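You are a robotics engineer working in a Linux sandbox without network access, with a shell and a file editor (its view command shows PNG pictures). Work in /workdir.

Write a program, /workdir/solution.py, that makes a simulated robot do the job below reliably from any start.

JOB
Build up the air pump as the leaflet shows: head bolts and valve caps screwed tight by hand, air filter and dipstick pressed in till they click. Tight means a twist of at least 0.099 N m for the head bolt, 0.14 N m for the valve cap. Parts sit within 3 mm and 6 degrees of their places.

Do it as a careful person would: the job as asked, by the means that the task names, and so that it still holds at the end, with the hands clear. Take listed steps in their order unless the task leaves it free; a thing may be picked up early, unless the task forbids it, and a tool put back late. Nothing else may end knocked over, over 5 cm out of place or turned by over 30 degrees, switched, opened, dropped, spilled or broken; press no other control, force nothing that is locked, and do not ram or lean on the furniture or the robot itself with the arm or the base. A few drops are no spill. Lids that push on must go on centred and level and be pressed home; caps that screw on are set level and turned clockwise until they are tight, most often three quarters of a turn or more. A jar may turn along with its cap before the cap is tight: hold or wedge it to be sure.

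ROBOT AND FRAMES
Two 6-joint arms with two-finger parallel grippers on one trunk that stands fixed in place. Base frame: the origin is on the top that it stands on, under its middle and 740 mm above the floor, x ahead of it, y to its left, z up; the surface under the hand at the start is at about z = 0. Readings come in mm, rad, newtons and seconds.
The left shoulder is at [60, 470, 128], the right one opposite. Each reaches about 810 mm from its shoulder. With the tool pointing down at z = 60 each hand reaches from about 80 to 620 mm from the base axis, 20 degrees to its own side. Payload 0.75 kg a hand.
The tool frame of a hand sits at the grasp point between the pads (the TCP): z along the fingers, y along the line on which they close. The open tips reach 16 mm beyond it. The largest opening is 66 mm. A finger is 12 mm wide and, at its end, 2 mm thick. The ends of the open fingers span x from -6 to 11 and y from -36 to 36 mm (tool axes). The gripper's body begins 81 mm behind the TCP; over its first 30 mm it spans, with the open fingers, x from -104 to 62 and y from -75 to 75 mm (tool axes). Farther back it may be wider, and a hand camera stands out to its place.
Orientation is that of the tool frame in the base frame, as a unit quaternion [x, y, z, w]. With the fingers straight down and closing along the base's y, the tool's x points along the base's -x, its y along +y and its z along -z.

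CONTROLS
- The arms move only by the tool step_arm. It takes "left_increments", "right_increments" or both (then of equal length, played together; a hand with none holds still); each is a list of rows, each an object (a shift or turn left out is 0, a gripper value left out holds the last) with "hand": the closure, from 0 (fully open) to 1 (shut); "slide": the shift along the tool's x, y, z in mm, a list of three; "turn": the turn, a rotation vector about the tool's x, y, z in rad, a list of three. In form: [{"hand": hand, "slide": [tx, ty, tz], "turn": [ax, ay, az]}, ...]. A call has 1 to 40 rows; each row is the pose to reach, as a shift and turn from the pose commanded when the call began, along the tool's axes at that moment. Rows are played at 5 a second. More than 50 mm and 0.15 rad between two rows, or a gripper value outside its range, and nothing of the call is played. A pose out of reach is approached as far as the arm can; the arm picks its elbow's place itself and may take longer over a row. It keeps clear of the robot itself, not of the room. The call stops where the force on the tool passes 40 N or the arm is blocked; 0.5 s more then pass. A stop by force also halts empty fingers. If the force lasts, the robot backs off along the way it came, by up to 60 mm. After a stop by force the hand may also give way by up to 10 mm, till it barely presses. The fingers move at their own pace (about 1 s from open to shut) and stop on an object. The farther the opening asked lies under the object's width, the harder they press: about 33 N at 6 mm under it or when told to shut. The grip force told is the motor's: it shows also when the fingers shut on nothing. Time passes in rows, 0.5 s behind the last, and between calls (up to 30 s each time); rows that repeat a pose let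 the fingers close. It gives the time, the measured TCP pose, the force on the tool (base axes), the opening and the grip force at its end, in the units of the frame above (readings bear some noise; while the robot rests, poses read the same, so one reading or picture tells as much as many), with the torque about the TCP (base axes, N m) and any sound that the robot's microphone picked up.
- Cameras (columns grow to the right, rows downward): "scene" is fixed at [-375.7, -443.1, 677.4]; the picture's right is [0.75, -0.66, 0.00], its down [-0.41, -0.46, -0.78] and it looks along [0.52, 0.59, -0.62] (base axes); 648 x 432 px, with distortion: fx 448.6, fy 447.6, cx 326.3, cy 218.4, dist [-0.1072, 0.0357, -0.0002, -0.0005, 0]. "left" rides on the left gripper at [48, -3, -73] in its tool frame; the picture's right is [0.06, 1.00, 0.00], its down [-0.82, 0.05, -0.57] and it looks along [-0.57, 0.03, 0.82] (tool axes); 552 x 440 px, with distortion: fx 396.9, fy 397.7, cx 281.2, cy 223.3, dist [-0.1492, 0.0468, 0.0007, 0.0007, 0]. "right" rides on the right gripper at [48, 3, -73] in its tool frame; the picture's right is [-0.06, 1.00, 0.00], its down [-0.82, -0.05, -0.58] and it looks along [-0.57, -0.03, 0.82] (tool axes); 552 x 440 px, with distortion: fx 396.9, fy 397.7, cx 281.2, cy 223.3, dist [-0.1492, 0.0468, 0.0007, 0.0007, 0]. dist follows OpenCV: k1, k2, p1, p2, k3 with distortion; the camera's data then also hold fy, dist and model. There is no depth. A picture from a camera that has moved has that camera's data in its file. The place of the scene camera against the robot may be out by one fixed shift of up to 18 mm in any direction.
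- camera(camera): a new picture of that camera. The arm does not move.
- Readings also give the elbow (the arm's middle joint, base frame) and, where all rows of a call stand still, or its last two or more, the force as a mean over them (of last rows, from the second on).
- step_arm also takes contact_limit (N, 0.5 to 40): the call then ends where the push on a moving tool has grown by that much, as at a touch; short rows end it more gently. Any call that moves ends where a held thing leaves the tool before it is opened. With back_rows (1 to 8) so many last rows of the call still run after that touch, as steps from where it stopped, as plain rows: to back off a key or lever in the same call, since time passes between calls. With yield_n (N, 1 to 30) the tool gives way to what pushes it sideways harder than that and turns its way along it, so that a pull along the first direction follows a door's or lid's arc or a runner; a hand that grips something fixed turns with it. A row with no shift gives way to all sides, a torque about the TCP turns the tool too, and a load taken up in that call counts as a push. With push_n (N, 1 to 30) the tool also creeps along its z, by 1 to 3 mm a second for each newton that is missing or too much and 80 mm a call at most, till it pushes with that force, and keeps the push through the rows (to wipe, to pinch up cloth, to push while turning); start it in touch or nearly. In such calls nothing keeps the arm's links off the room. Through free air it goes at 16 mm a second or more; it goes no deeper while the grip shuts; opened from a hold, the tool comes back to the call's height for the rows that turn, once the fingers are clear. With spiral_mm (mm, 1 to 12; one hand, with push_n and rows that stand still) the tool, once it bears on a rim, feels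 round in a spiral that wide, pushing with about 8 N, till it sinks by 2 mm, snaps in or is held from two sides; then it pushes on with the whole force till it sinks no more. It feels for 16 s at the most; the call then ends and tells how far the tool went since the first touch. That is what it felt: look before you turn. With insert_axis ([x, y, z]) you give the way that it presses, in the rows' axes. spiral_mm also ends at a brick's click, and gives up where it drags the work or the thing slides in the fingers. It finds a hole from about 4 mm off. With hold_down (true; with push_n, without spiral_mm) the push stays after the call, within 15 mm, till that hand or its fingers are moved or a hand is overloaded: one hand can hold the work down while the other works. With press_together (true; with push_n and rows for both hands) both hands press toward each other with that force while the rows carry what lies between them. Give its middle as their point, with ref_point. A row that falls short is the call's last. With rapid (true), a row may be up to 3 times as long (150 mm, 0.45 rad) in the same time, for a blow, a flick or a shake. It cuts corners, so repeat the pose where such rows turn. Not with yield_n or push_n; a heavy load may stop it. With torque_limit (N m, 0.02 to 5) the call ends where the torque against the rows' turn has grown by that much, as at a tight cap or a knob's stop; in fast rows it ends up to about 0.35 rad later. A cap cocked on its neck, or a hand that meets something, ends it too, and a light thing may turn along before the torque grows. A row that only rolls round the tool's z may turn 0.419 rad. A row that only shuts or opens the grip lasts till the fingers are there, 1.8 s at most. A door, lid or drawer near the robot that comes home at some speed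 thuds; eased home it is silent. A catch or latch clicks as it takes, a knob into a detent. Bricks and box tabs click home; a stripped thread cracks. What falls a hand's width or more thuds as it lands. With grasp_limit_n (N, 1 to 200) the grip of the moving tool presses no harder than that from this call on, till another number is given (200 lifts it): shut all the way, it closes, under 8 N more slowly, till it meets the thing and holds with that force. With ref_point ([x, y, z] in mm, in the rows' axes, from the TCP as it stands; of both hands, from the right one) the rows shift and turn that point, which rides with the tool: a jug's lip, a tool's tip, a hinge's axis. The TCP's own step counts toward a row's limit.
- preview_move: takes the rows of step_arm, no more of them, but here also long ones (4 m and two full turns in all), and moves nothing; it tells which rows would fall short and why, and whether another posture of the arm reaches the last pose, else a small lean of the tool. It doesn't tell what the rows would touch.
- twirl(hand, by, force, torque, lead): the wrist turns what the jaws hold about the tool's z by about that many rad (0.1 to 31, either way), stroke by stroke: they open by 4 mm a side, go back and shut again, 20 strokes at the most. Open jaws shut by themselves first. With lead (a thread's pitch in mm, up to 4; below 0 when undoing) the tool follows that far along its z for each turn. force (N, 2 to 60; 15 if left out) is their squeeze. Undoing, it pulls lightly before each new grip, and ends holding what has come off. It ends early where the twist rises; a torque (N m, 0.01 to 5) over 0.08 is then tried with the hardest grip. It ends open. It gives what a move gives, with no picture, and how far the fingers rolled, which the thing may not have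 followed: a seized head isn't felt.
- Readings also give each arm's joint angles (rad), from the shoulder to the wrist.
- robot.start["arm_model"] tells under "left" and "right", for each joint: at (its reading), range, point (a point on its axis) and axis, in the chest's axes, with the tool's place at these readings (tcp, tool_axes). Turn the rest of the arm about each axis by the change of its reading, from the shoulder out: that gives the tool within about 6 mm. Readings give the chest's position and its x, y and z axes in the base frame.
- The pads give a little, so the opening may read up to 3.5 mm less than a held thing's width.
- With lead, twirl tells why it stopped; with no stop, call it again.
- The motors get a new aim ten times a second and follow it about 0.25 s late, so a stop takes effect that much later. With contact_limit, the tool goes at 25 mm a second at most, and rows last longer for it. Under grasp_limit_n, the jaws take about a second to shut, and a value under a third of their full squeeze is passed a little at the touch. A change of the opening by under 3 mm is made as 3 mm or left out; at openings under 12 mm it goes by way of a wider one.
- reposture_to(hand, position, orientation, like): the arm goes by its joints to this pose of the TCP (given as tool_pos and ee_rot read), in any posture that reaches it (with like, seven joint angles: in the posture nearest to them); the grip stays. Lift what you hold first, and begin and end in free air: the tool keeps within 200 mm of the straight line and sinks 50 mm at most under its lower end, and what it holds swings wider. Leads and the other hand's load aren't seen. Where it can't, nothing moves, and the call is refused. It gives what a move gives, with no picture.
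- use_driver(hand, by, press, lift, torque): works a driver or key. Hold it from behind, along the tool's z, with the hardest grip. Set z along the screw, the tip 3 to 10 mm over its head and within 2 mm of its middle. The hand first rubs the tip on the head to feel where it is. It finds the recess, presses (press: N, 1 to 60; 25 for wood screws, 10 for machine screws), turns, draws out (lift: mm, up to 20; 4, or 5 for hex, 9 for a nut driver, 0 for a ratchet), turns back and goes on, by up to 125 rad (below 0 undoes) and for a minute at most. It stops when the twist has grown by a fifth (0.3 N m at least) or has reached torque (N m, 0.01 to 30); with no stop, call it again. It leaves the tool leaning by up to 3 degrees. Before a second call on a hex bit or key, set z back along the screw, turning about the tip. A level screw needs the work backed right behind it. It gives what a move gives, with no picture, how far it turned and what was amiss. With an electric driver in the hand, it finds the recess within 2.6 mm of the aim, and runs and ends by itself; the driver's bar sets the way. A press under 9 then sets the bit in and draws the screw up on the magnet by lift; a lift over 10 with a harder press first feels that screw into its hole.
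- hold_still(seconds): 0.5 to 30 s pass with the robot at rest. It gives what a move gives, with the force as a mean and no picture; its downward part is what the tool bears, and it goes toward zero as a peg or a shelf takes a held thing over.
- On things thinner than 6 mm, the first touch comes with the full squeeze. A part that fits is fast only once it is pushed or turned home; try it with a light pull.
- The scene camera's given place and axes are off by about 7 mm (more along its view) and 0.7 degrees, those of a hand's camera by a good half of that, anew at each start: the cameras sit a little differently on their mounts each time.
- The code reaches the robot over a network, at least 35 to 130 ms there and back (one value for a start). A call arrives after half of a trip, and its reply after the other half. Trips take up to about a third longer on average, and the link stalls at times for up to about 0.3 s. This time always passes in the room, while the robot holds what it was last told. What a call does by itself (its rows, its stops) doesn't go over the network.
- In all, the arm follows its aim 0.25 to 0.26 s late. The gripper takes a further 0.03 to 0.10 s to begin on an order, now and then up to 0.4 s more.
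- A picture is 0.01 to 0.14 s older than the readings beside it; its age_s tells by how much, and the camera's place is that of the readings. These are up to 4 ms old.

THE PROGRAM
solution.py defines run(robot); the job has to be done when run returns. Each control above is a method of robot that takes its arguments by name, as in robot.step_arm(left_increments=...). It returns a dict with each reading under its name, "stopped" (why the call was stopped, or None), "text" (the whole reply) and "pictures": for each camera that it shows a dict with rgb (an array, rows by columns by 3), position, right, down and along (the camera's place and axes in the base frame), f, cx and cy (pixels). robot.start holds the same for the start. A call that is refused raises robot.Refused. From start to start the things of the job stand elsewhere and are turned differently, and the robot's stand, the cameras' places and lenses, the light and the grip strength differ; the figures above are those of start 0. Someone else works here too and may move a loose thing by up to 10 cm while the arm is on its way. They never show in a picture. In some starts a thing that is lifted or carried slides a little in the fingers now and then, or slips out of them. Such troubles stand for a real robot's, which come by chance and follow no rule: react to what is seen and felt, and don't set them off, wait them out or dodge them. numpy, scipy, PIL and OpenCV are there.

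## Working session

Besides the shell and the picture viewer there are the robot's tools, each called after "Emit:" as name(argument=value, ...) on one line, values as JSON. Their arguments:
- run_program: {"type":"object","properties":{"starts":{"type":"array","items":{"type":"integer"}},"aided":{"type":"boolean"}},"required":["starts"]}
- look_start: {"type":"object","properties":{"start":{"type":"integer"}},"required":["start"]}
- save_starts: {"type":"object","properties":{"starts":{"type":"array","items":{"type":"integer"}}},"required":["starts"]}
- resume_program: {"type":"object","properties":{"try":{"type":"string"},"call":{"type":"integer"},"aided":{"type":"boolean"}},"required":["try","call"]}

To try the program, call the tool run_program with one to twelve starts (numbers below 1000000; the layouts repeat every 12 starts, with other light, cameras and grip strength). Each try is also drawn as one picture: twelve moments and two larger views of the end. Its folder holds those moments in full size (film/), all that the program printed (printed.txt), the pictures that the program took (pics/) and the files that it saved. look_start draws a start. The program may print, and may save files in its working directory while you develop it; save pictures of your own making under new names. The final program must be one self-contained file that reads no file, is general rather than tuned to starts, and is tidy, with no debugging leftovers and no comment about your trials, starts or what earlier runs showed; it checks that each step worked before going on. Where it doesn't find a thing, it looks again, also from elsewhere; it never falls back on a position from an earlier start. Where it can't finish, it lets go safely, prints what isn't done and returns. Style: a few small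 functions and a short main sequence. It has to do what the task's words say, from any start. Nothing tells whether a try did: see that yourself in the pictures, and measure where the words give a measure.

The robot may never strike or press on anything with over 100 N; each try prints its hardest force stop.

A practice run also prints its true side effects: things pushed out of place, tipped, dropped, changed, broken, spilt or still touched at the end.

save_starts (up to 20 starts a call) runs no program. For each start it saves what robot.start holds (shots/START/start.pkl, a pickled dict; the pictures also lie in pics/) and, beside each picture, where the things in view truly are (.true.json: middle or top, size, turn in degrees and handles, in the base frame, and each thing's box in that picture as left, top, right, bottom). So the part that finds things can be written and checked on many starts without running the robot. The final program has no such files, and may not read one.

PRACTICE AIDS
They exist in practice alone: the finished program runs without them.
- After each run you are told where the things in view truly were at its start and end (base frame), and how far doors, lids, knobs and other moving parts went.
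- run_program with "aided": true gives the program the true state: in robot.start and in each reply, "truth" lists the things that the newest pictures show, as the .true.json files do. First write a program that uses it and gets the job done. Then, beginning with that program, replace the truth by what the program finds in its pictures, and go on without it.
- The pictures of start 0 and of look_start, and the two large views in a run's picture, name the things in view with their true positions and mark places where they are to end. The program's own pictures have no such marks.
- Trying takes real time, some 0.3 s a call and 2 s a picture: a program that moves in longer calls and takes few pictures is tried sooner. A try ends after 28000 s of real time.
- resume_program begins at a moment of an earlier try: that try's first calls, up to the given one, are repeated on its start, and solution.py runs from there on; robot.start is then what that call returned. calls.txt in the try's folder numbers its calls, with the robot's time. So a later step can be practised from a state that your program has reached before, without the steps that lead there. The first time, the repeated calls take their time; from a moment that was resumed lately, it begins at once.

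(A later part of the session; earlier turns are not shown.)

```bash
cd /workdir; cat src/d_find.py src/e_look.py
```

```text
# ----------------------------------------------------------------- finding

def spins(T, step=15, span=360):
    """The pose turned about the upright through its origin, step by step."""
    return [shift(*T[:3, 3]) @ turn(z=a) @ shift(*-T[:3, 3]) @ T for a in np.arange(0, span, step) - span // 2 // step * step]


def tilt(T):
    return angle(T[:3, 2], UP)


def on_top(shape, T):
    """The pose moved so that the shape rests on the bench's top, with its middle over the origin."""
    lowest = carry(T, np.vstack([shape.cloud, shape.edges[:, :3]]))[:, 2].min()
    return shift(*-carry(T, shape.middle)[:2], -lowest) @ T


ROUND = range(0, 360, 30)
Kind = collections.namedtuple('Kind', 'count rests holder falls sides width waist reach')
Kind.__doc__ = """How many there are of a part, how it is laid out and in what, and at which tilts it may lie after a fall.
It is then taken from one of the sides, across its width at the height of its waist, with the fingertips reaching past."""
KINDS = {
    'barrel': Kind(1, spins(shift(), 10, 90), None, (17, 36, 60, 90, 130, 168, 180), (0, 90, 180, 270), 58, 25, 14),
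    'head': Kind(1, spins(shift(), 6, 180), None, (180,), (90, 270), 58, 11, 7),
    'piston': Kind(1, [shift()], None, (90, 180), ROUND, 36, 17, 13),
    'air filter': Kind(1, [shift(z=20)], 'rack', (71, 90, 180), ROUND, 43, 48, 7),
    'valve cap': Kind(2, [shift()], None, (90, 180), ROUND, 30, 11, 7),
    'valve spring': Kind(2, [shift()], None, (90,), ROUND, 15, 7.5, 3),
    'head bolt': Kind(4, spins(shift(z=5), 20, 60), 'rack', (88,), ROUND, 14, 90, 2.5),
    'piston pin': Kind(1, spins(shift(z=20.8) @ ALONG_Y, 15, 180), 'cradle', (90,), ROUND, 10, 0, 2),
    'dipstick': Kind(1, [shift(z=4)], 'rack', (90, 180), ROUND, 20, 33, 5),
    'valve': Kind(2, [shift()], None, (90,), ROUND, 15, 7, 3),
}


def fallen_rests(name):
    kind, shape = KINDS[name], SHAPES[name]
    return [spin @ on_top(shape, turn(y=pitch) @ turn(z=90)) for pitch in kind.falls
            for spin in spins(shift(), 360 if pitch == 180 and kind.sides is ROUND else min(15, 360 // shape.radius))]


def from_above(view, size=640, focus=380):
    """The picture as it would be if the camera looked straight down."""
    eye = view.camera.pose
    cx, cy = size / 2 - focus * eye[:2, 2] / eye[2, 2] * (-1, 1)
    u, v = np.meshgrid(np.arange(size) - cx, np.arange(size) - cy)
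    pixels = view.picture.project(np.c_[u.ravel(), -v.ravel(), np.full(u.size, -focus)] @ eye[:3, :3])
    rgb = cv2.remap(view.picture.rgb, pixels.reshape(size, size, 2).astype(np.float32), None, cv2.INTER_CUBIC)
    return Picture(dict(rgb=rgb, f=focus, cx=cx, cy=cy, position=eye[:3, 3], right=(1, 0, 0), down=(0, -1, 0), along=-UP))


def guesses(plan, shape, rests, count):
    """Poses that a part may have, from the outline of its top in a picture from above."""
    eye, half, scores, depths = plan.read_pose, plan.size[0] // 2, [], []
    for rest in rests:
        T = inv(eye) @ shift(*eye[:2, 3]) @ rest
        edges = carry_edges(T, shape.edges)
        points, pixels, normals = plan.outline(edges[np.abs(edges[:, 5]) < .5])
        top = ~shape.hides(inv(T)[:3, 3], carry(inv(T), points))
        depths.append(np.median(points[top, 2]))
        top &= points[:, 2] < depths[-1] + 8
        some = np.flatnonzero(top)[::top.sum() // 100 + 1]
        scores.append(plan.slide(pixels[some] - plan.centre + half, normals[some], half))
    best, which = np.max(scores, axis=0), np.argmax(scores, axis=0)
    v, u = np.nonzero((best == cv2.dilate(best, np.ones((15, 15)))) & (best > .3))
    places = (np.c_[u, v] - plan.centre) / plan.focus * (1, -1) * np.array(depths)[which[v, u], None] + eye[:2, 3]
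    return [shift(*places[k]) @ rests[which[v[k], u[k]]] for k in np.argsort(-best[v, u])[:count]]


class Snapshot(View):
    """A view kept for later, with its camera taken as exact and with its guesses for the wanted parts."""

    def __init__(self, view, wanted):
        belief, plan, fingers = Belief(), from_above(view), view.things[-1]
        super().__init__(view.picture, Frame(belief, None, view.camera.pose), [])
        self.probe, self.fingers = Frame(belief), Frame(belief, None, fingers.pose)
        self.fingers.shape = fingers.shape
        self.guesses = {name: guesses(plan, SHAPES[name], rests, 10) for name, rests in wanted.items()}

    def suppose(self, name, T, things, sigma=np.zeros(6)):
        """The pixels and normals of the edges that a part at T would show."""
        self.probe.shape, self.things = SHAPES[name], things + [self.fingers]
        self.probe.put(None, T, sigma)
        return self.shown(self.probe, inv(self.camera.pose) @ T)[2:]

    def likeness(self, name, T, things):
        """A quick, rough match of a guess."""
        pixels, normals = self.suppose(name, T, things)
        return self.picture.slide(pixels, normals, 25).max() if len(pixels) > 12 else 0

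    def judge(self, name, T, things, sigma):
        """The match, the fitted pose and the number of edge points of a guess, or None if too much of it is hidden."""
        count = len(self.suppose(name, T, things, sigma)[0])
        match, change, _ = self.fit(self.probe, 1) if self.shows(self.probe) else (0, None, None)
        if not match:
            return None
        T = self.probe.locate(change)[0]
        pixels = self.picture.project(carry(inv(self.camera.pose) @ T, SHAPES[name].cloud))
        return match * (self.picture.green(pixels) == (name == 'valve spring')), T, count


def is_free(bench, name, T):
    return bench.room(SHAPES[name], T, bench.all('rack', 'cradle', 'unseen'), 0) > -3


def candidates(bench, views, name):
    """The (score, pose) of all that looks like the part in these views, the best first."""
    def judge(view, T):
        return view.judge(name, T, bench.things, level_spread(T, 3, 4))

    found, tried = [], []
    for view in views:
        for T in view.guesses[name]:
            if any(norm(T[:3] - other[:3]) < 6 for other in tried) or not is_free(bench, name, T):
                continue
            first = judge(view, T)
            if first and first[0] > .4:
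                fits = [first] + list(filter(None, (judge(other, first[1]) for other in views if other is not view)))
                doubt = sum(.1 for place in bench.lost.get(name, ()) if norm(place - carry(T, SHAPES[name].middle)) < 12)
                found.append(((sum(fit[0] for fit in fits) + .3) / (len(fits) + 1) - doubt, first[1]))
                tried += [T, first[1]]
    return sorted(found, key=lambda f: -f[0])


# ----------------------------------------------------------------- looking

def choose(arm, choices, opening, without=(), least=0):
    """Of the choices (cost, tool poses, ...), the cheapest one with room that the arm reaches, or None."""
    def key(T):
        return (T.round(2) + 0).tobytes()

    poses = {key(T): T for choice in choices for T in choice[1]}
    efforts = {k: effort(arm, T) for k, T in poses.items()}
    rooms = {k: arm.room(T, opening, without) for k, T in poses.items() if efforts[k] < np.inf}
    ranking = []
    for choice in choices:
        keys = [key(T) for T in choice[1]]
        room = min(rooms.get(k, -np.inf) for k in keys)
        if room > least:
            ranking.append((choice[0] + 2 * np.mean([efforts[k] for k in keys]) - room, keys, choice))
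    reached = {}
    for _, keys, choice in sorted(ranking, key=lambda entry: entry[0]):
        for k in keys:
            if k not in reached and len(reached) < 60 and all(reached.get(other, True) for other in keys):
                reached[k] = arm.reaches(poses[k])
        if all(reached.get(k) for k in keys):
            return choice
    return None


def effort(arm, T):
    """A small cost for a turned wrist, a leaning hand and a stretched arm."""
    q = arm.angles(T)
    return np.inf if q is None else abs(arm.swing(T)[1]) / 40 + angle(T[:3, 2], -UP) / 8 + 20 * max(.95 - q[2], 0)


def park(*arms):
    for arm in arms:
        rest = hand_pose((230, 400 * arm.sign, 260), -30 * arm.sign)
        if norm((rest - arm.tool.pose)[:3, 3]) > 30:
            arm.travel(rest, arm.widest)


def make_way(arm):
    park(*(other for other in arm.bench.arms if other is not arm))
    return arm


def look_at(arm, point, distance, yaw=None, lean=-10):
    """Looks at a point from as near the given side as the arm can."""
    yaw = arm.swing(shift(*point))[0] if yaw is None else yaw
    choices = [(abs(a) / 6 + abs(b) / 3, [arm.viewpoint(point, yaw + a, lean + b, distance)])
               for a in range(-160, 181, 20) for b in (-15, 0, 15)]
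    choice = choose(make_way(arm), choices, arm.widest, least=10)
    if choice:
        arm.travel(choice[1][0], arm.widest)
    return arm.look()


def as_one(view, bench, without=None):
    """The pump with its barrel and head as one thing, and the view of it."""
    mounted = [part for part in bench.all('barrel', 'head') if part.parent is bench.pump and part is not without]
    bodies = [(np.eye(4), bench.pump.shape)] + [(part.local, part.shape) for part in mounted]
    whole = copy.copy(bench.pump)
    whole.shape = Shape([carry_edges(T, shape.edges) for T, shape in bodies],
                        [carry(T, lump) for T, shape in bodies for lump in shape.lumps])
    return View(view.picture, view.camera, [thing for thing in view.things if thing not in (bench.pump, *mounted)]), whole


def track_pump(view, bench, without=None):
    """Takes the pump into the belief, also if it has slid; tells whether the picture agrees with it."""
    view, whole = as_one(view, bench, without)
    return (view.track(whole, .55) or len(view.shown(whole, inv(view.camera.pose) @ whole.pose)[0]) < 60
            or view.track(whole, .45, jump=(bench.pump, level_spread(whole.pose, 5, 5))))


def track_all(view, bench, strict=False):
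    """Takes the pump, its parts and the loose parts that show well into the belief."""
    if not track_pump(view, bench) and strict:
        raise Trouble('the pump is not where it was')
    for part in bench.all(*KINDS):
        if part.parent is bench.pump and part.name != 'valve':
            view.track(part)
        elif part.parent is None and view.shows(part):
            view.track(part, .5)
    return view


def overviews(arm, turn_no):
    """Views of the arm's half of the bench from above; in each round they are taken from elsewhere."""
    aside, yaw = ((0, 0), (45, 60), (-45, -60))[turn_no % 3]
    for x, y in ((150, 70), (10, 130), (10, 290), (110, 260), (220, 310), (220, 170)):
        yield look_at(arm, np.array([x + aside, (y + abs(aside)) * arm.sign, 0]), 310, (yaw - 90) * arm.sign, -20)


def find_pump(bench):
    """Looks over the bench till the pump shows."""
    pump = bench.pump
    for turn_no, arm in itertools.product(range(3), bench.arms):
        for view in overviews(arm, turn_no):
            view, whole = as_one(view, bench)
            fits, last = [], pump.pose
            for guess in guesses(from_above(view), whole.shape, spins(shift(), 6), 3) + [last]:
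                for whole.local in spins(guess, 180):
                    pump.put(None, last, level_spread(whole.local, 20, 5))
                    fits.append((view.fit(whole)[0] if view.shows(whole) else 0, whole.local))
            match, T = max(fits, key=lambda fit: fit[0])
            if match > (.45 if len(whole.shape.edges) > len(pump.shape.edges) else .58):
                pump.put(None, T, level_spread(T, 20, 5))
                return track_pump(view, bench)
    raise Trouble('the crankcase was not found')


def calibrate(arm):
    """Looks at the crankcase from several sides, which shows the errors of the arm."""
    pump = arm.bench.pump
    for yaw, lean, distance in ((0, -20, 230), (-60, -10, 180), (-100, 10, 170), (0, 15, 160),
                                (60, -10, 180), (100, 10, 170), (0, -15, 150)):
        if not look_at(arm, carry(pump.pose, (0, 0, DECK)), distance, arm.swing(pump.pose)[0] + yaw, lean).track(pump):
            find_pump(arm.bench)


def find_leaflet(bench, picture):
    """Once the leaflet is found in the scene's picture, the hands may use the far side of the bench up to it."""
    view = View(picture, Frame(bench.belief, None, picture.read_pose, spread(12, .7)), [])
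    leaflet = Frame(bench.belief, None, shift(330, 30), spread((40, 80, 0), (0, 0, 9)), 'leaflet')
    view.track(bench.pump, .5)
    if view.track(leaflet, .45):
        bench.forget(bench.all('unseen')[0])
        bench.add('leaflet', leaflet.pose @ shift(-15))


def find_parts(bench):
    """Looks over the bench till the place of every part is known; one that was lost may have fallen over."""
    def missing():
        return [name for name, kind in KINDS.items() if len(bench.all(name)) < kind.count]

    for turn_no in range(4):
        wanted = {name: KINDS[name].rests + (fallen_rests(name) if name in bench.lost else []) for name in missing()}
        if not wanted:
            return
        views = [Snapshot(track_all(view, bench), wanted) for arm in bench.arms for view in overviews(arm, turn_no)]
        for name in wanted:
            for score, T in candidates(bench, views, name)[:8]:
                if score > .35 and name in missing() and is_free(bench, name, T):
                    part, kind = bench.add(name, T, level_spread(T, 5, 5)), KINDS[name]
                    if kind.holder and norm(T[2] - kind.rests[0][2]) < .5:
                        bench.add(kind.holder, inv(T) @ shift(*T[:2, 3]), parent=part)
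                    elif name in bench.lost and not examine(bench, part):
                        bench.forget(part)
    if missing():
        raise Trouble('not found: ' + ', '.join(missing()))


def examine(bench, part):
    """Finds out from three sides which way up a part lies; tells whether it is there at all."""
    name, shape, arm = part.name, part.shape, bench.nearest_first(part)[0]
    views = [Snapshot(look_at(arm, middle(part), 140 + shape.radius, arm.swing(part.pose)[0] + yaw, lean), {})
             for yaw, lean in ((0, -25), (100, 5), (-100, 5))]
    others = [thing for thing in bench.things if thing is not part]
    rests = fallen_rests(name) + ([] if KINDS[name].holder else KINDS[name].rests)
    poses = [shift(*middle(part)[:2]) @ T for T in rests]
    poses.sort(key=lambda T: -sum(view.likeness(name, T, others) for view in views))
    slack, verdicts = spread(2, 4) * (shape.radius > 30), []
    for T in poses[:12]:
        fits = []
        for view in views:
            fits += filter(None, [view.judge(name, T, others, np.hypot(level_spread(T, 5, 6), slack))])
            T = fits[0][1] if fits else T
        verdicts.append((sum((match - .35) * count for match, _, count in fits), sum(fit[0] for fit in fits) / max(len(fits), 2), T))
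    _, match, T = max(verdicts, key=lambda verdict: verdict[0])
    part.put(None, T, np.hypot(level_spread(T, 3, 4), slack))
    return match > .48


def look_closely(bench, part):
    """Takes a loose part into the belief from close by; gives the nearer arm."""
    arm = bench.nearest_first(part)[0]
    for lean in (-10, 10):
        view = look_at(arm, middle(part), 190, lean=lean)
        if view.track(part, .5, jump=(part, level_spread(part.pose, 8, 8))):
            track_all(view, bench)
            return arm
    bench.lose(part)


def turn_by_marks(view, part, poses):
    """Gives the part the one of these poses in which its marks show, if there is one."""
    clarity, T = max(((view.clarity(part, T), T) for T in poses), key=lambda pair: pair[0])
    if clarity > .45:
        part.put(None, T, level_spread(T, 1, 3))
    return clarity > .45 and view.track(part)
```

```bash
cd /workdir; cat src/f_handle.py
```

```text
# ---------------------------------------------------------------- handling

def grips_at(height, depth=0, yaws=range(0, 360, 15), leans=(0, 10, -10, 20, -20, 30)):
    """Grips (cost, tool pose) that put a point of the part's axis on the pads, at a depth beyond the TCP."""
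    return [(0, hand_pose((0, 0, height), yaw, lean) @ shift(-3.5, 0, -depth)) for yaw in yaws for lean in leans]


def take(bench, part, grips, width, base, places, rise, spare=6, force=200, without=()):
    """Picks up a part so that it can come from rise to one of its places on the base; gives the arm and that place."""
    choices = [(cost, [base.pose @ place @ G, shift(*rise) @ base.pose @ place @ G], G, place)
               for cost, G in grips if is_handy(part.pose @ G) for place in places]
    arm, place = pick_up(bench, part, choices, width, spare, force, without)
    if not arm:
        if not any(thing.parent is part for thing in bench.things):
            turn_over(bench, part)
        raise Trouble(f'the {part.name} lay awkwardly')
    return arm, place


def is_handy(T):
    """Whether a tool pose comes from above, with the fingertips more or less side by side."""
    return tilt(T) > 124 and abs(T[2, 1]) < .45


def pick_up(bench, part, choices, width, spare, force, without=()):
    """Picks up a part by the best of the choices (cost, later tool poses, grip, place); gives the arm and the place."""
    def with_grasp(cost, poses, G, place):
        T = part.pose @ G
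        cost += 10 * sum(norm(untwist(inv(T) @ other) / spread(20, 25)) < 1 for other in bench.tried)
        return cost, [T, before(T, 55), *poses], G, place

    holders, choices = [thing for thing in bench.things if thing.parent is part], [with_grasp(*c) for c in choices]
    for arm in bench.nearest_first(part):
        opening = min(width + 2 * spare, arm.widest)
        choice = choose(make_way(arm), choices, opening, [part, *holders, *without])
        if choice:
            bench.tried.append(choice[1][0])
            grasp(arm, part, choice[2], width, opening, force)
            return arm, choice[3]
    return None, None


def before(T, distance):
    """A tool pose on the way to T; the last 25 mm of that way are straight down."""
    return shift(z=25) @ T @ shift(z=25 - distance)


def grasp(arm, part, G, width, opening, force):
    for distance in (55, 25):
        arm.travel(before(part.pose @ G, distance), arm.widest)
        if not arm.look().track(part, jump=(part, level_spread(part.pose, 2, 3))):
            arm.bench.lose(part)
    arm.open(opening)
    if arm.feed(arm.tool, part.pose @ G) > 4:
        raise Trouble(f'the fingers do not get to the {part.name}')
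    for back in (0, 2, 4):
        arm.look().track(part)
        arm.align(arm.tool, part.pose @ G @ shift(back), 1.3)
        arm.open(0, force)
        if abs(arm.opening + 1.5 - width) < 4:
            break
        arm.open(opening)
    else:
        raise Trouble(f'the fingers missed the {part.name}')
    for holder in [thing for thing in arm.bench.things if thing.parent is part]:
        holder.put(None, holder.pose, np.zeros(6))
    arm.held, arm.source, hold = part, part.pose, inv(arm.tool.pose) @ part.pose
    arm.grip.put(arm.tool, shift(y=-carry(hold, part.shape.middle)[1]), spread((1, .4, .7), (1, 2, 2)))
    part.put(arm.grip, hold, np.zeros(6))
    arm.feed(arm.tool, shift(z=30) @ arm.tool.pose, UP, step=4, push=15)


def check_hold(arm, strict=True):
    """Looks how the part lies in the fingers, and where the pump is."""
    view = arm.look()
    arm.grip.loosen(spread((.5, .05, .5), (.1, 1, .1)))
    if not view.track(arm.held, jump=(arm.grip, spread((3, 0, 3), (1, 6, 1)))):
        raise Trouble(f'the {arm.held.name} has slipped')
    track_all(view, arm.bench, strict)


def insert(arm, base, place, mouth, hover, axis=-UP, aside=0., step=2.):
    """Steers the held part along the axis to its place on the base; it begins to enter at mouth before that."""
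    part, arm.snapped = arm.held, False

    def goal(before):
        return shift(*-before * axis) @ base.pose @ place

    for _ in range(4):
        arm.travel(shift(aside) @ goal(mouth + hover) @ inv(part.pose) @ arm.tool.pose)
        for before in (hover / 2, 3):
            check_hold(arm)
            arm.feed(part, goal(mouth + before), axis)
        check_hold(arm)
        arm.align(part, goal(mouth + 3))
        arm.feed(part, goal(-2), axis, step, longest=step)
        arm.bench.pump.loosen(level_spread(shift(), .2, .1))
        check_hold(arm)
        if (goal(0) - part.pose)[:3, 3] @ axis < 2:
            return
        arm.feed(part, goal(mouth + 10), -axis, push=15)
    raise Trouble(f'the {part.name} does not go in')


def press(arm, base, place):
    """Presses the held part home till it clicks."""
    arm.settle()
    for _ in range(16):
        if arm.snapped or not arm.nudge(np.r_[.6 * (base.pose @ place - arm.held.pose)[:2, 3], -3]):
            break
    arm.relax()
    if not arm.snapped:
        raise Trouble(f'the {arm.held.name} does not click in')


def let_go(arm, base, rest, spare=6, away=UP):
    """Opens the fingers and backs off; the part should come to this rest on the base."""
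    part, pump, arm.held = arm.held, arm.bench.pump, None
    part.put(pump, inv(pump.pose) @ base.pose @ rest, spread(.7, 1.5))
    arm.relax()
    arm.open(arm.opening + 2 * spare)
    arm.back_off(35, away)
    return part


def sits(arm, part, wanted):
    """Whether the part has this pose on the pump, seen from up to three sides; None if it does not show at all."""
    verdict = None
    for yaw in (None, 50, -50):
        view = arm.look() if yaw is None else look_at(arm, middle(part), 150, arm.swing(part.pose)[0] + yaw, 5)
        track_pump(view, arm.bench, part)
        if view.track(part, jump=(part, spread(4, (6, 6, 10)))):
            verdict = norm((part.local - wanted)[:3, 3]) < 2.5 and angle(part.local[:3, 2], wanted[:3, 2]) < 4
            if verdict:
                break
    return verdict


def confirm(arm, part):
    """Makes sure that the part has come to rest where it should; if not, it counts as loose again."""
    verdict = sits(arm, part, part.local)
    if verdict is None:
        arm.bench.lose(part)
    if not verdict:
        part.put(None, part.pose, spread(1, 2))
        raise Trouble(f'the {part.name} does not sit right')


def screw(bench, part, height, width, torque, seated, push=0, lift=0):
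    """Runs a bolt or cap down stroke by stroke with a light grip, twists it tight and checks its height."""
    arm, stiff, reached = make_way(bench.nearest_first(bench.pump)[0]), part.local[2, 3] < seated + .5, 0

    def over(above, along=0):
        return hand_pose(carry(part.pose, (0, 0, height + above)), arm.swing(part.pose)[0] + 155) @ shift(along)

    arm.travel(over(28), width + 8)
    for _ in range(14):
        track_all(arm.look(), bench, True)
        arm.feed(arm.tool, over(0, -3 * stiff), step=4)
        arm.align(arm.tool, over(0, -3 * stiff), 1.3)
        if stiff:
            reached = tighten(arm, part, torque)
            stiff = reached > .1
        else:
            arm.open(0, 12)
            if push:
                arm.nudge(-push * UP, pace=2)
            stiff = not arm.roll(310, 23 if part.local[2, 3] > seated + 2 else 10, torque_limit=.08)
        gripped = arm.opening > 3
        arm.relax()
        arm.open(width + 8)
        bench.pump.loosen(level_spread(shift(), .5, .5))
        part.local[2, 3] = max(part.local[2, 3] - 1.1, seated)
        part.loosen(spread((.2, .2, 1.2), (.3, .3, 30)))
        if reached > torque or not gripped:
            break
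        if lift:
            arm.back_off(lift)
        arm.roll(arm.swing(arm.tool.pose)[1] - 155)
    arm.back_off(35)
    if reached <= torque or not sits(arm, part, shift(z=seated - part.local[2, 3]) @ part.local):
        raise Trouble(f'the {part.name} is not screwed home')


def tighten(arm, part, torque):
    """Grips hard, bears down so that the pump stays put, and twists in small steps; gives the torque reached."""
    arm.open(0)
    arm.relax()
    arm.nudge(-3 * UP)
    twists, most = [0, 0], 0
    while most <= torque and len(twists) < 46 and arm.opening > 3:
        if not arm.nudge(np.radians([0, 0, 0, 0, 0, -1.5]), part.pose[:3, 3]):
            break
        twists.append(-arm.moment @ arm.read[:3, 2])
        most = max(most, np.mean(twists[-3:]))
    return most


def set_down(arm, place):
    """Puts the held part on the bench."""
    part = arm.held
    arm.travel(shift(z=30) @ place @ inv(part.pose) @ arm.tool.pose)
    check_hold(arm, False)
    arm.align(part, shift(z=15) @ place)
    arm.feed(part, shift(z=-.3) @ place, push=3)
    arm.held = None
    part.put(None, place, level_spread(place, 3, 5))
    arm.relax()
    arm.open(arm.opening + 12)
    arm.back_off(45)


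def free_spots(bench, part):
    """The roomiest places on either side of the bench."""
    def room(T):
        return bench.room(part.shape, T, [part], 100)

    for sign in (-1, 1):
        spots = sorted((shift(x, y * sign) for x in range(20, 201, 20) for y in range(100, 301, 20)
                        if np.hypot(x, y) > 140 and np.hypot(x - 60, y - 470) > 210), key=room, reverse=True)
        for _ in range(3):
            if spots and room(spots[0]) > 20:
                yield spots[0]
                spots = [T for T in spots if norm(T - spots[0]) > 70]


def workable_tilt(part):
    """Parts that come in a holder can be taken as they lie; the others have to stand upright."""
    return 90 if KINDS[part.name].holder else 0


def moves(part, spots, by_ends):
    """The choices for taking a part by its sides or its ends, and setting it down as near to a workable tilt as may be."""
    kind, on_side = KINDS[part.name], 70 if part.name == 'head' else 90
    pitches = (90, -90) if by_ends else (0, on_side, -on_side, 180)
    for yaw, pitch, lean in itertools.product(kind.sides, pitches, (-60, -40, -20, 0, 25, 50, 70)):
        rest = on_top(part.shape, turn(y=pitch) @ turn(z=-yaw))

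        def grip(facing, leaning):
            return hand_pose(carry(rest, (0, 0, kind.waist)), facing, leaning) @ shift(-3.5, 0, kind.reach - 16)

        T = grip(90 * by_ends, lean)
        next_grips = [grip(90 - pitch, -40), grip(90 + pitch, 35)] if abs(pitch) == 90 else []
        if is_handy(part.pose @ inv(rest) @ T) and abs(pitch) >= workable_tilt(part):
            for spot in spots:
                yield abs(pitch), [spot @ pose for pose in (T, shift(z=45) @ T, *next_grips)], inv(rest) @ T, spot @ rest


def turn_over(bench, part):
    """Moves a part to a free spot, and turns it by up to a quarter turn on the way."""
    spots, length = [T for spot in free_spots(bench, part) for T in spins(spot, 30)], np.ptp(part.shape.edges[:, 2])
    for spare, by_ends in itertools.product((6, 3), (False, True)[:1 + (length < 40)]):
        arm, place = pick_up(bench, part, moves(part, spots, by_ends), length if by_ends else KINDS[part.name].width,
                             spare, 200 if part.shape.radius > 30 else 14)
        if arm:
            set_down(arm, place)
            if not examine(bench, part):
                bench.lose(part)
            return
    raise Trouble(f'no hand has room to take the {part.name}')


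def inspect(bench, name):
    """Gives the nearer arm and a loose part of that name, which it first turns over if it has fallen."""
    part = next(part for part in bench.all(name) if part.parent is None)
    bench.things.append(bench.things.pop(bench.things.index(part)))
    for _ in range(5):
        arm = look_closely(bench, part)
        if tilt(part.pose) < workable_tilt(part) + 9:
            return arm, part
        turn_over(bench, part)
    raise Trouble(f'the {name} does not stay upright')


def clear(arm):
    """Frees a hand after trouble: what it still holds goes back to where it came from."""
    arm.relax()
    if arm.held:
        arm.feed(arm.tool, shift(z=40) @ arm.tool.pose, UP, step=4, push=15)
        set_down(arm, arm.source)
    elif arm.room(arm.tool.pose, arm.widest) < 15:
        arm.back_off(45)
```

```bash
cd /workdir; cat src/g_job.py; echo ------; cat dev/build.py dev/hooks.py dev/extra.py dev/ed.py dev/g.sh
```

```text
# ----------------------------------------------------------------- the job

def set_up(bench):
    park(*bench.arms)
    scene = Picture(bench.robot.camera(camera='scene')['pictures']['scene'])
    find_pump(bench)
    for arm in bench.arms:
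        calibrate(arm)
    find_leaflet(bench, scene)


def fit_piston(bench):
    arm, piston = inspect(bench, 'piston')
    for yaw in (-90, -30, -150, 30):
        view = look_at(arm, middle(piston), 150, yaw * arm.sign, 20)
        view.track(piston)
        facing_us = shift(*piston.pose[:3, 3]) @ turn(z=heading((view.camera.pose - piston.pose)[:, 3]) + 90)
        if turn_by_marks(view, piston, spins(facing_us, 3, 90)):
            break
    else:
        raise Trouble("the piston's bore does not show")
    grips = [(6 * G[1, 1] ** 2, G) for _, G in grips_at(34)]
    arm, place = take(bench, piston, grips, 36, bench.pump, spins(shift(z=PIN_Z - 16.9), 180), 70 * UP, spare=8, force=18)
    insert(arm, bench.pump, place, 25, 45)
    confirm(arm, let_go(arm, bench.pump, place))


def start_pin(bench):
    """Sets the pin into the piston as far as the fingers let it go."""
    pump, piston = bench.pump, bench.all('piston')[0]
    arm, pin = inspect(bench, 'piston pin')
    for yaw, lean in ((60, 20), (90, 35)):
        track_all(look_at(arm, carry(pump.pose, (0, -10, PIN_Z)), 150, heading(pump.pose[:, 0]) + yaw, lean), bench)
    ways = [T @ turn(x=-90) @ turn(z=-90 - heading(pin.pose[2])) for T in spins(shift(), 180)]
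    grips = [(abs(lean - 30) / 2, inv(way) @ hand_pose((0, -9.5, -3), 90, lean) @ shift(1.3, 0, -16))
             for lean in (20, 25, 30, 35) for way in ways]
    axis = pump.pose[:3, 1]
    arm, place = take(bench, pin, grips, 9.8, pump, [shift(0, -12.5, PIN_Z) @ way for way in ways], -55 * axis, spare=8)
    insert(arm, pump, place, 20.5, 35, axis, step=1.5)
    piston.loosen(spread(.3, 1))
    confirm(arm, let_go(arm, pump, shift(y=1.5) @ place, away=-axis))


def push_pin(bench):
    """Pushes the pin on to the middle with the shut fingertips."""
    pump, pin, arm = bench.pump, bench.all('piston pin')[0], make_way(bench.arms[0])
    axis = pump.pose[:3, 1]

    def tips_at(y):
        return pump.pose @ hand_pose((0, y, PIN_Z - 2), 90, 45) @ shift(1.3, 0, -16)

    arm.travel(tips_at(-55))
    track_all(arm.look(), bench)
    arm.open(0, 10)
    short = arm.feed(arm.tool, tips_at(-16.4), axis, step=2, push=8, longest=4)
    arm.nudge(-30 * axis, pace=3)
    pin.put(pump, shift(0, -short, PIN_Z) @ ALONG_Y, spread((.2, .2, 1), .1))
    track_all(look_at(arm, carry(pump.pose, (0, -15, PIN_Z)), 130, heading(axis), 40), bench)
    if short > 2:
        raise Trouble('the piston pin sticks out')


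def fit_barrel(bench):
    arm, barrel = inspect(bench, 'barrel')
    if not any(turn_by_marks(view, barrel, spins(barrel.pose, 90, 180))
               for view in (look_at(arm, middle(barrel), 170, lean=lean) for lean in (-15, 0, 15)) if view.track(barrel)):
        raise Trouble("the barrel's dowels do not show")
    arm, place = take(bench, barrel, grips_at(46, yaws=range(0, 360, 90)), 58, bench.pump, spins(shift(z=DECK), 180), 90 * UP)
    insert(arm, bench.pump, place, 41, 48)
    confirm(arm, let_go(arm, bench.pump, place))


def fit_head(bench):
    _, head = inspect(bench, 'head')
    arm, place = take(bench, head, grips_at(19, yaws=(90, 270)), 58, bench.pump, spins(shift(z=BARREL_TOP), 180), 70 * UP)
    insert(arm, bench.pump, place, 6, 64)
    confirm(arm, let_go(arm, bench.pump, place))


def on_head(bench, x, y, z):
    """The head, and the place on it that has these coordinates on the pump."""
    head = bench.all('head')[0]
    return head, shift(*np.sign(head.local[0, 0]) * np.array([x, y]), z - BARREL_TOP)


def mounted_at(bench, name, x, y):
    return min(bench.all(name), key=lambda part: norm(middle(part)[:2] - carry(bench.pump.pose, (x, y, 0))[:2]))


def set_bolt(bench, hole):
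    _, bolt = inspect(bench, 'head bolt')
    head, place = on_head(bench, *hole, 58)
    grips = grips_at(95, 0, range(0, 360, 60), (0, 4, -8, -14)) + grips_at(92, 13.5, ROUND, (-58, -65, -72))
    aside = 15 * np.sign(hole[0])
    arm, place = take(bench, bolt, grips, 13, head, spins(place, 20), (aside, 0, 96))
    insert(arm, head, place, 70, 26, aside=aside, step=3)
    confirm(arm, let_go(arm, head, place @ shift(z=-4)))


def screw_bolt(bench, hole):
    screw(bench, mounted_at(bench, 'head bolt', *hole), 107, 15, .16, 46)


def drop_in(bench, name, seat, height, rest, force):
    """Lets a valve or spring slide into its seat."""
    _, part = inspect(bench, name)
    head, place = on_head(bench, *seat, SEAT_TOP - height + 7)
    arm, place = take(bench, part, grips_at(height, 13), 15, head, spins(place), 30 * UP, force=force, without=[head])
    insert(arm, head, place, height - 7, 25)
    return arm, let_go(arm, head, place @ shift(z=rest - BARREL_TOP - place[2, 3]), 4)


def brass_in_seat(view, valve):
    """Whether it is more yellow down where the valve belongs than on the seat's rim."""
    T, picture = inv(view.camera.pose) @ valve.pose, view.picture
    inner, rim = view.shown(valve, T, ring(4, 14))[2], picture.outline(carry_edges(T, ring(9, 23)))[1]
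    return len(inner) > 3 and picture.yellowness(inner) > picture.yellowness(rim) + .18


def fit_valve(bench, seat):
    arm, valve = drop_in(bench, 'valve', seat, 10.5, 113, 14)
    views = (look_at(eye, middle(valve), 140, lean=lean) for eye in bench.nearest_first(valve) for lean in (-12, -25))
    if not any(brass_in_seat(track_all(view, bench), valve) for view in itertools.chain([arm.look()], views)):
        confirm(arm, valve)


def fit_spring(bench, seat):
    confirm(*drop_in(bench, 'valve spring', seat, 11.5, 127, 10))


def set_cap(bench, seat):
    _, cap = inspect(bench, 'valve cap')
    head, place = on_head(bench, *seat, 133.5)
    arm, place = take(bench, cap, grips_at(16, 12), 30, head, spins(place), 40 * UP, spare=4, force=14)
    insert(arm, head, place, 8.5, 26, step=1.5)
    confirm(arm, let_go(arm, head, place, 4))


def screw_cap(bench, seat):
    screw(bench, mounted_at(bench, 'valve cap', *seat), 30, 29.5, .21, 129, push=4, lift=10)


def fit_filter(bench):
    _, part = inspect(bench, 'air filter')
    head, place = on_head(bench, 0, 0, 118.5)
    arm, place = take(bench, part, grips_at(50, 4, leans=range(-50, 51, 10)), 43, head, spins(place), 45 * UP)
    insert(arm, head, place, 9.5, 35)
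    press(arm, head, place)
    let_go(arm, head, place)


def fit_dipstick(bench):
    _, part = inspect(bench, 'dipstick')
    grips = grips_at(36, 11, leans=range(15, 60, 5))
    arm, place = take(bench, part, grips, 20, bench.pump, spins(shift(*FILLER[:2], 12.5), 10), 45 * UP, spare=4)
    insert(arm, bench.pump, place, 24.5, 18)
    press(arm, bench.pump, place)
    let_go(arm, bench.pump, place, 4)


STEPS = [(fit_piston,), (start_pin,), (push_pin,), (fit_barrel,), (fit_head,),
         *itertools.product((set_bolt, screw_bolt), BOLT_HOLES),
         *itertools.product((fit_valve, fit_spring, set_cap, screw_cap), SEATS),
         (fit_filter,), (fit_dipstick,)]


def attempt(bench, step, *args):
    """Does a step; after trouble it frees the hands, looks for what is missing and tries again."""
    for tries_left in range(5, -1, -1):
        try:
            if tries_left < 5:
                find_pump(bench)
            find_parts(bench)
            return step(bench, *args)
        except (Trouble, bench.robot.Refused) as trouble:
            print(f'{step.__name__}: {trouble}')
            for arm in bench.arms:
                clear(arm)
            if not tries_left:
                raise


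def run(robot):
    bench, to_do = Bench(robot), list(STEPS)
    try:
        set_up(bench)
        while to_do:
            attempt(bench, *to_do[0])
            to_do.pop(0)
        park(*bench.arms)
        print('The pump is built up.')
    except (Trouble, robot.Refused) as trouble:
        print(f'Stopped: {trouble}. Not done:', ', '.join(step[0].__name__ for step in to_do))
------
import sys,glob,re
# usage: build.py step1 step2 ... [key=value]   (from=<try>:<call>)
src=''.join(open(f).read() for f in sorted(glob.glob('/workdir/src/*.py')))
opt={'steps':[a for a in sys.argv[1:] if '=' not in a.split('(')[0]]}
for a in sys.argv[1:]:
    if '=' in a.split('(')[0]:
        k,v=a.split('=',1)
        if k=='from':
            t,c=v.split(':'); opt['state']=glob.glob(f'/workdir/runs/{t}/state_{c}_*.pkl')[0]; opt['call']=int(c)
        else: opt[k]=int(v)
if opt['steps']:
    src+=f'\nOPT = {opt!r}\n'+open('/workdir/dev/hooks.py').read()+open('/workdir/dev/extra.py').read()
compile(src,'solution.py','exec')
open('/workdir/solution.py','w').write(src); print(opt,len(src.splitlines()))


# ===================================================================== DEV
import pickle, time, os, io, traceback
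np.set_printoptions(linewidth=200, precision=2, suppress=True, floatmode='fixed')
NAMES = {'cylinder barrel': 'barrel', 'cylinder head': 'head', 'brass valve': 'valve'}
LOGF = open('log.txt', 'w')
def log(*a):
    LOGF.write(f'[{DEV.n}] ' + ' '.join(map(str, a)) + '\n'); LOGF.flush()
_print = print
def print(*a):
    log('PRINT', *a); _print(f'[{DEV.n}]', *a)
class DevRobot:
    def __init__(s, robot, n=0):
        s.robot, s.n, s.start, s.bench, s.lastpic, s.newtruth, s.Refused, s.step, s.rep = robot, n, robot.start, None, 0, [], robot.Refused, 0, robot.start
    def __getattr__(s, name):
        f = getattr(s.robot, name)
        def call(**kw):
            s.n += 1
            rep = f(**kw)
            if name == 'camera':
                s.lastpic = s.n; s.newtruth = rep.get('truth') or []
                if isinstance(s.newtruth, dict): s.newtruth = s.newtruth.get('things', [])
            elif name == 'preview_move':
                if 'every row' not in rep['text']: log('preview', rep['text'][:120])
            elif name != 'step_arm' or rep['stopped'] or 'short' in rep['text'] or 'heard' in rep['text'] or 'out of reach' in rep['text']:
                log('TEXT', name, {k: v for k, v in kw.items() if 'incr' not in k}, ' | '.join(l for l in rep['text'].split('\n') if not l.startswith(('left', 'right', 'chest', 'clock')))[:400])
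            if name == 'step_arm': s.rep = rep
            return rep
        return call
def dev_pose(T):
    return f'{T[:3,3]} r{np.degrees(untwist(T)[3:])}'
_play = Arm.play
def play(s, aims, opening=None, **o):
    flush_look(); done = _play(s, aims, opening, **o); rep = DEV.rep
    f = s.held or s.tool
    T = inv(s.bench.pump.pose) @ f.pose
    if rep['clock'] > OPT.get('clock', 3400): _print('out of dev time'); raise SystemExit
    log(s.side[0], len(aims), f.name or 'tcp', T[:3, 3], 'z', T[:2, 2] * 57.3, f'yaw {(facing(s.tool.pose)+180)%360-180:.0f}', 'lag', (s.aim - s.read)[:3, 3], 'F', s.force.round(), f'M {-s.moment @ s.read[:3, 2]:.2f} w', s.opening, rep[s.side + '_finger_force'])
    return done
Arm.play = play
_fit = View.fit
def fit(v, *a):
    r = _fit(v, *a); v.__dict__.setdefault('ms', []).append(r[0]); return r
View.fit = fit
_track = View.track
def track(v, thing, least=.4, jump=None):
    before = inv(v.camera.pose) @ thing.pose
    v.ms = []; ok = _track(v, thing, least, jump); match = v.ms[-1] if v.ms[-1] > v.ms[0] + .05 else v.ms[0]
    if thing.name == 'crankcase': thing = DEV.bench.pump
    after = inv(v.camera.pose) @ thing.pose
    if match > 0 or jump:
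        pump = DEV.bench.pump if DEV.bench else None
        held = thing.parent is not None and thing.parent.parent is not None and thing.name
        ref = thing.parent.parent.pose if held else pump.pose if pump and thing.parent is pump else np.eye(4)
        log('  track', 'held' if held else 'loose' if thing.parent is None else 'on', thing.name, f'{match:.2f}', 'moved', v.camera.pose[:3, :3] @ (after - before)[:3, 3], 'at', dev_pose(inv(ref) @ thing.pose))
    return ok
View.track = track
_clarity = View.clarity
def clarity(v, thing, T):
    c = _clarity(v, thing, T); v.__dict__.setdefault('cl', []).append(round(float(c), 2)); return c
View.clarity = clarity
_look = Arm.look
LOOKS = []
def flush_look():
    if LOOKS and 'v' in LOOKS[-1]:
        v = LOOKS[-1].pop('v'); LOOKS[-1].update(cam=v.camera.pose, things=[(t.name, t.pose) for t in v.things], tool=v.camera.parent.pose)
        if hasattr(v, 'cl'): log('  clarity', v.cl)
def look(s):
    flush_look(); v = _look(s)
    LOOKS.append(dict(n=DEV.n, side=s.side, v=v, opening=s.opening, truth=DEV.newtruth, held=s.held and s.held.name, step=DEV.step)); return v
Arm.look = look
def tell(name, near=None):
    near = DEV.bench.pump.pose[:2, 3] if near is None else near
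    got = [(o['centre'], o['yaw'], o.get('tilt'), o['foot_top_z']) for o in DEV.newtruth if NAMES.get(o['name'], o['name']) == name and norm(np.array(o['centre'][:2]) - near) < 65]
    if got: log('TRUTH', name, got)
_sits = sits
def sits(arm, part, wanted):
    r = _sits(arm, part, wanted); log('SITS', part.name, r, (part.local - wanted)[:3, 3], f'{angle(part.local[:3, 2], wanted[:3, 2]):.1f}'); tell(part.name); return r
_candidates = candidates
def candidates(bench, views, name):
    r = _candidates(bench, views, name); log('CAND', name, ' '.join(f'{s:.2f}@{T[0,3]:.0f},{T[1,3]:.0f},{T[2,3]:.0f}' for s, T in r[:9])); return r
_examine = examine
def examine(bench, part):
    _j, got = Snapshot.judge, []
    def judge(v, name, T, things, sigma):
        r = _j(v, name, T, things, sigma); got.append(f'{tilt(r[1]):.0f}/{heading(r[1][:3, 2]):.0f}:{r[0]:.2f}x{r[2]}' if r else '-'); return r
    Snapshot.judge = judge; r = _examine(bench, part); Snapshot.judge = _j
    log('EXAMINE', part.name, r, middle(part), f'tilt {tilt(part.pose):.0f} toward {heading(part.pose[:3, 2]):.0f}'); tell(part.name, middle(part)[:2])
    log('  hyps', ' | '.join(' '.join(got[k:k + 3]) for k in range(0, len(got), 3))); return r
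_choose = choose
def choose(arm, choices, opening, without=(), least=0):
    c = _choose(arm, choices, opening, without, least)
    if c is None: log('NOCHOICE', arm.side, len(choices))
    elif len(c) > 2: log('CHOICE', arm.side, [f'{arm.room(T, opening, without):.1f}/{arm.swing(T)[1]:.0f}/{angle(T[:3, 2], -UP):.0f}' for T in c[1]])
    return c
class Pk(pickle.Pickler):
    def persistent_id(s, o):
        if o is DEV: return ('dev',)
        if isinstance(o, type) and globals().get(o.__name__) is o and o.__module__ == Bench.__module__: return ('cls', o.__name__)
        if isinstance(o, Shape): return ('shape', next((k for k, v in SHAPES.items() if v is o), None))
    def reducer_override(s, o):
        if type(o).__module__ == Bench.__module__ and not isinstance(o, type): return (object.__new__, (type(o),), o.__dict__)
        return NotImplemented
class Upk(pickle.Unpickler):
    def persistent_load(s, p):
        return DEV if p[0] == 'dev' else globals()[p[1]] if p[0] == 'cls' else SHAPES.get(p[1])
_attempt = attempt
def attempt(bench, step, *args):
    flush_look(); pickle.dump(LOOKS, open('looks.pkl', 'wb'))
    if DEV.step >= OPT.get('until', 99): raise SystemExit
    Pk(open(f'state_{DEV.n}_{DEV.step}.pkl', 'wb')).dump(bench)
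    log('=== step', DEV.step, step.__name__, args, f'clock {DEV.rep["clock"]:.0f} real {time.time() - DEV.t0:.0f} cpu {time.process_time():.0f}')
    _attempt(bench, step, *args)
    if step is push_pin: tell('piston pin'); tell('piston'); log('TRUTH', [o['centre'] for o in DEV.newtruth if o['name'] == 'crankcase'])
    DEV.step += 1
_Bench_init = Bench.__init__
def bench_init(s, robot):
    _Bench_init(s, robot); DEV.bench = s
Bench.__init__ = bench_init
_run = run
def run(robot):
    global DEV
    DEV = DevRobot(robot, OPT.get('call', 0)); DEV.t0 = time.time()
    try:
        if 'state' in OPT:
            bench = DEV.bench = Upk(open(OPT['state'], 'rb')).load()
            DEV.step = int(OPT['state'][:-4].split('_')[-1]); bench.__dict__.setdefault('lost', collections.defaultdict(list)); bench.__dict__.setdefault('tried', [])
            for code in OPT['steps']:
                if code != 'all': exec(code, globals(), dict(bench=bench))
            if 'all' in OPT['steps']:
                for step in STEPS[DEV.step:]: attempt(bench, *step)
                park(*bench.arms); print('The pump is built up.')
        else:
            _run(DEV)
    except SystemExit:
        pass
    except Exception:
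        log(traceback.format_exc()); _print(traceback.format_exc()[-120:])
    flush_look(); pickle.dump(LOOKS, open('looks.pkl', 'wb'))

def save(bench):
    flush_look(); Pk(open(f'state_{DEV.n}_{DEV.step}.pkl', 'wb')).dump(bench); log('SAVED')
_insert, DROPPED = insert, set()
def insert(arm, base, place, mouth, hover, axis=-UP, **kw):
    mask = OPT.get('drop', 0)
    if mask >> DEV.step & 1 and DEV.step not in DROPPED:
        DROPPED.add(DEV.step); part, bench = arm.held, arm.bench
        rng = np.random.default_rng(int(abs(part.pose[0, 3]) * 1000) + OPT.get('seed', 0))
        for _ in range(60):
            a, b = part.pose[:3, 3], bench.pump.pose[:3, 3]
            p = a + (b - a) * rng.uniform(.05, .6) + rng.normal(0, 15, 3); p[2] = rng.uniform(50, 110)
            T = shift(*p) @ turn(z=rng.uniform(-40, 40)) @ shift(*-a) @ arm.tool.pose @ turn(y=rng.uniform(-45, 45))
            if bench.room(part.shape, shift(*p[:2]), [part], 15) >= 15 and arm.room(T, 40) >= 15 and arm.reaches(T): break
        arm.travel(T); arm.held = None; log('PRINT dev drop', part.name, middle(part))
        arm.open(arm.opening + 20); bench.lose(part, 'was dropped on purpose')
    return _insert(arm, base, place, mouth, hover, axis, **kw)
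def sub(f,a,b):
    s=open(f).read(); assert s.count(a)==1,(f,a,s.count(a)); open(f,'w').write(s.replace(a,b))
def between(f,a,b,new):
    s=open(f).read(); i=s.index(a); j=s.index(b,i) if b else len(s); open(f,'w').write(s[:i]+new+s[j:])
A,B,C,D,E_,F,G=['/workdir/src/'+n for n in 'a_geometry.py b_belief.py c_arm.py d_find.py e_look.py f_handle.py g_job.py'.split()]
H='/workdir/dev/hooks.py'
#!/bin/bash
# g.sh run... : the main events
for r in "$@"; do echo "## $r"; grep "PRINT\|EXAMINE\|TRUTH\|TEXT\|Error\|=== step\|CAND\|NOCHOICE" /workdir/runs/$r/log.txt | grep -v "torque_limit" | cut -c1-${W:-170}; done
```

```bash
cd /workdir; ls runs | tail -12; grep -n "71\|stopped\|force" runs/038*/log.txt | grep TEXT | head; dev/g.sh $(ls runs | grep ^038) | head -70
```

```text
030_start6
030_start7
030_start8
030_start9
031_start11
032_start11
033_start0
034_start0
035_start0
036_start0
037_start0
038_start0
946:[995] TEXT step_arm {} stops so far: 1, the hardest at 71 N | stopped in row 2 (right hand): the force on the tool passed its limit at 71 N (the readings are from after the stop); the commanded pose is now the measured one
## 038_start0
[70] === step 0 fit_piston () clock 91 real 0 cpu 0
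[122] CAND barrel 0.64@24,269,-0
[122] CAND head 0.66@149,225,0
[122] CAND piston 0.52@-3,102,0
[122] CAND air filter 0.66@221,335,20
[122] CAND valve cap 0.65@120,-200,0 0.64@242,-34,-0 0.64@244,-34,0 0.64@245,-30,0
[122] CAND valve spring 0.76@74,-58,-0 0.76@77,-58,0 0.76@76,-55,0 0.75@76,-56,0 0.72@50,-249,0
[122] CAND head bolt 0.52@211,-167,5 0.52@211,-167,5 0.48@209,-132,5 0.45@212,-202,5 0.45@212,-238,5 0.25@118,59,5 0.24@116,11,5 0.24@116,11,5
[122] CAND piston pin 0.62@23,-103,21 0.62@25,-103,21 0.62@24,-103,21 0.62@28,-103,21 0.56@36,-108,21 0.56@35,-107,21 0.25@244,-51,21
[122] CAND dipstick 0.56@221,273,4 0.30@22,-143,4 0.26@191,126,4 0.23@46,-73,4 0.22@103,-26,4
[122] CAND valve 0.63@104,-142,0 0.61@104,-140,0 0.61@102,-143,-0 0.61@27,-175,-0 0.38@33,-85,-0 0.37@21,-121,0
[160] PRINT dev drop piston [ 20.20 110.84  80.77]
[161] PRINT fit_piston: the piston was dropped on purpose
[221] CAND piston 
[273] CAND piston 
[328] CAND piston 0.49@-2,145,18 0.49@-1,146,18
[343] EXAMINE piston True [-11.18 158.53  18.01] tilt 90 toward 126
[343] TRUTH piston [([-11.0, 161.0, 18.0], -145.0, 90, [-7.0, 43.0])]
[399] EXAMINE piston True [ 20.07 140.23  18.01] tilt 90 toward -180
[399] TRUTH piston [([20.0, 142.0, 18.0], -90.0, 90, [-7.0, 43.0])]
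[463] EXAMINE piston True [ 57.63 198.15  16.56] tilt 0 toward 118
[463] TRUTH piston [([58.0, 200.0, 17.0], -40.0, 0, [0.0, 34.0])]
[535] TRUTH piston [([155.0, 50.0, 82.0], -88.0, 0, [65.0, 99.0])]
[535] === step 1 start_pin () clock 678 real 477 cpu 143
[576] PRINT dev drop piston pin [ 50.15 -77.78  58.22]
[577] PRINT start_pin: the piston pin was dropped on purpose
[633] CAND piston pin 0.60@55,-106,5 0.56@50,-108,5 0.49@50,-109,21 0.48@57,-114,21 0.46@60,-97,21 0.43@196,55,21 0.42@63,-118,21 0.41@205,40,5 0.39@28,-89,21
[651] EXAMINE piston pin True [  52.42 -106.92    4.90] tilt 90 toward -87
[651] TRUTH piston pin [([52.0, -105.0, 5.0], 3.0, 90, [-1.0, 12.0])]
[664] NOCHOICE right 16
[667] NOCHOICE left 16
[667] NOCHOICE right 1008
[667] NOCHOICE left 1008
[724] EXAMINE piston pin True [ 200.39 -298.30    4.90] tilt 90 toward 151
[724] TRUTH piston pin [([199.0, -297.0, 5.0], 61.0, 90, [-2.0, 12.0])]
[724] PRINT start_pin: the piston pin lay awkwardly
[745] NOCHOICE right 16
[748] NOCHOICE left 16
[826] EXAMINE piston pin True [ 201.01 -297.76    4.90] tilt 90 toward -180
[826] TRUTH piston pin [([200.0, -297.0, 5.0], -90.0, 90, [-2.0, 12.0])]
[826] PRINT start_pin: the piston pin lay awkwardly
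[847] NOCHOICE right 16
[850] NOCHOICE left 16
[859] PRINT start_pin: the piston pin is not where it was
[918] CAND piston pin 0.62@186,52,21 0.55@147,-357,5 0.44@138,-353,21 0.41@30,-89,21 0.39@28,-108,21 0.39@40,-108,21 0.37@245,277,21 0.33@26,-105,5
[946] EXAMINE piston pin True [ 146.66 -356.91    4.89] tilt 90 toward -76
[946] TRUTH piston pin [([145.0, -356.0, 5.0], 14.0, 90, [-1.0, 11.0])]
[960] NOCHOICE right 16
[963] NOCHOICE left 16
[995] TEXT step_arm {} stops so far: 1, the hardest at 71 N | stopped in row 2 (right hand): the force on the tool passed its limit at 71 N (the readings are from after t
[1047] EXAMINE piston pin True [ 204.35 -299.38    4.90] tilt 90 toward 150
[1047] TRUTH piston pin [([203.0, -299.0, 5.0], -121.0, 90, [-1.0, 11.0])]
[1047] PRINT start_pin: the piston pin lay awkwardly
[1067] NOCHOICE right 16
[1070] NOCHOICE left 16
[1133] EXAMINE piston pin True [ 200.69 -301.23    4.90] tilt 90 toward -179
[1133] TRUTH piston pin [([200.0, -300.0, 5.0], 90.0, 90, [-1.0, 11.0])]
[1133] PRINT start_pin: the piston pin lay awkwardly
```

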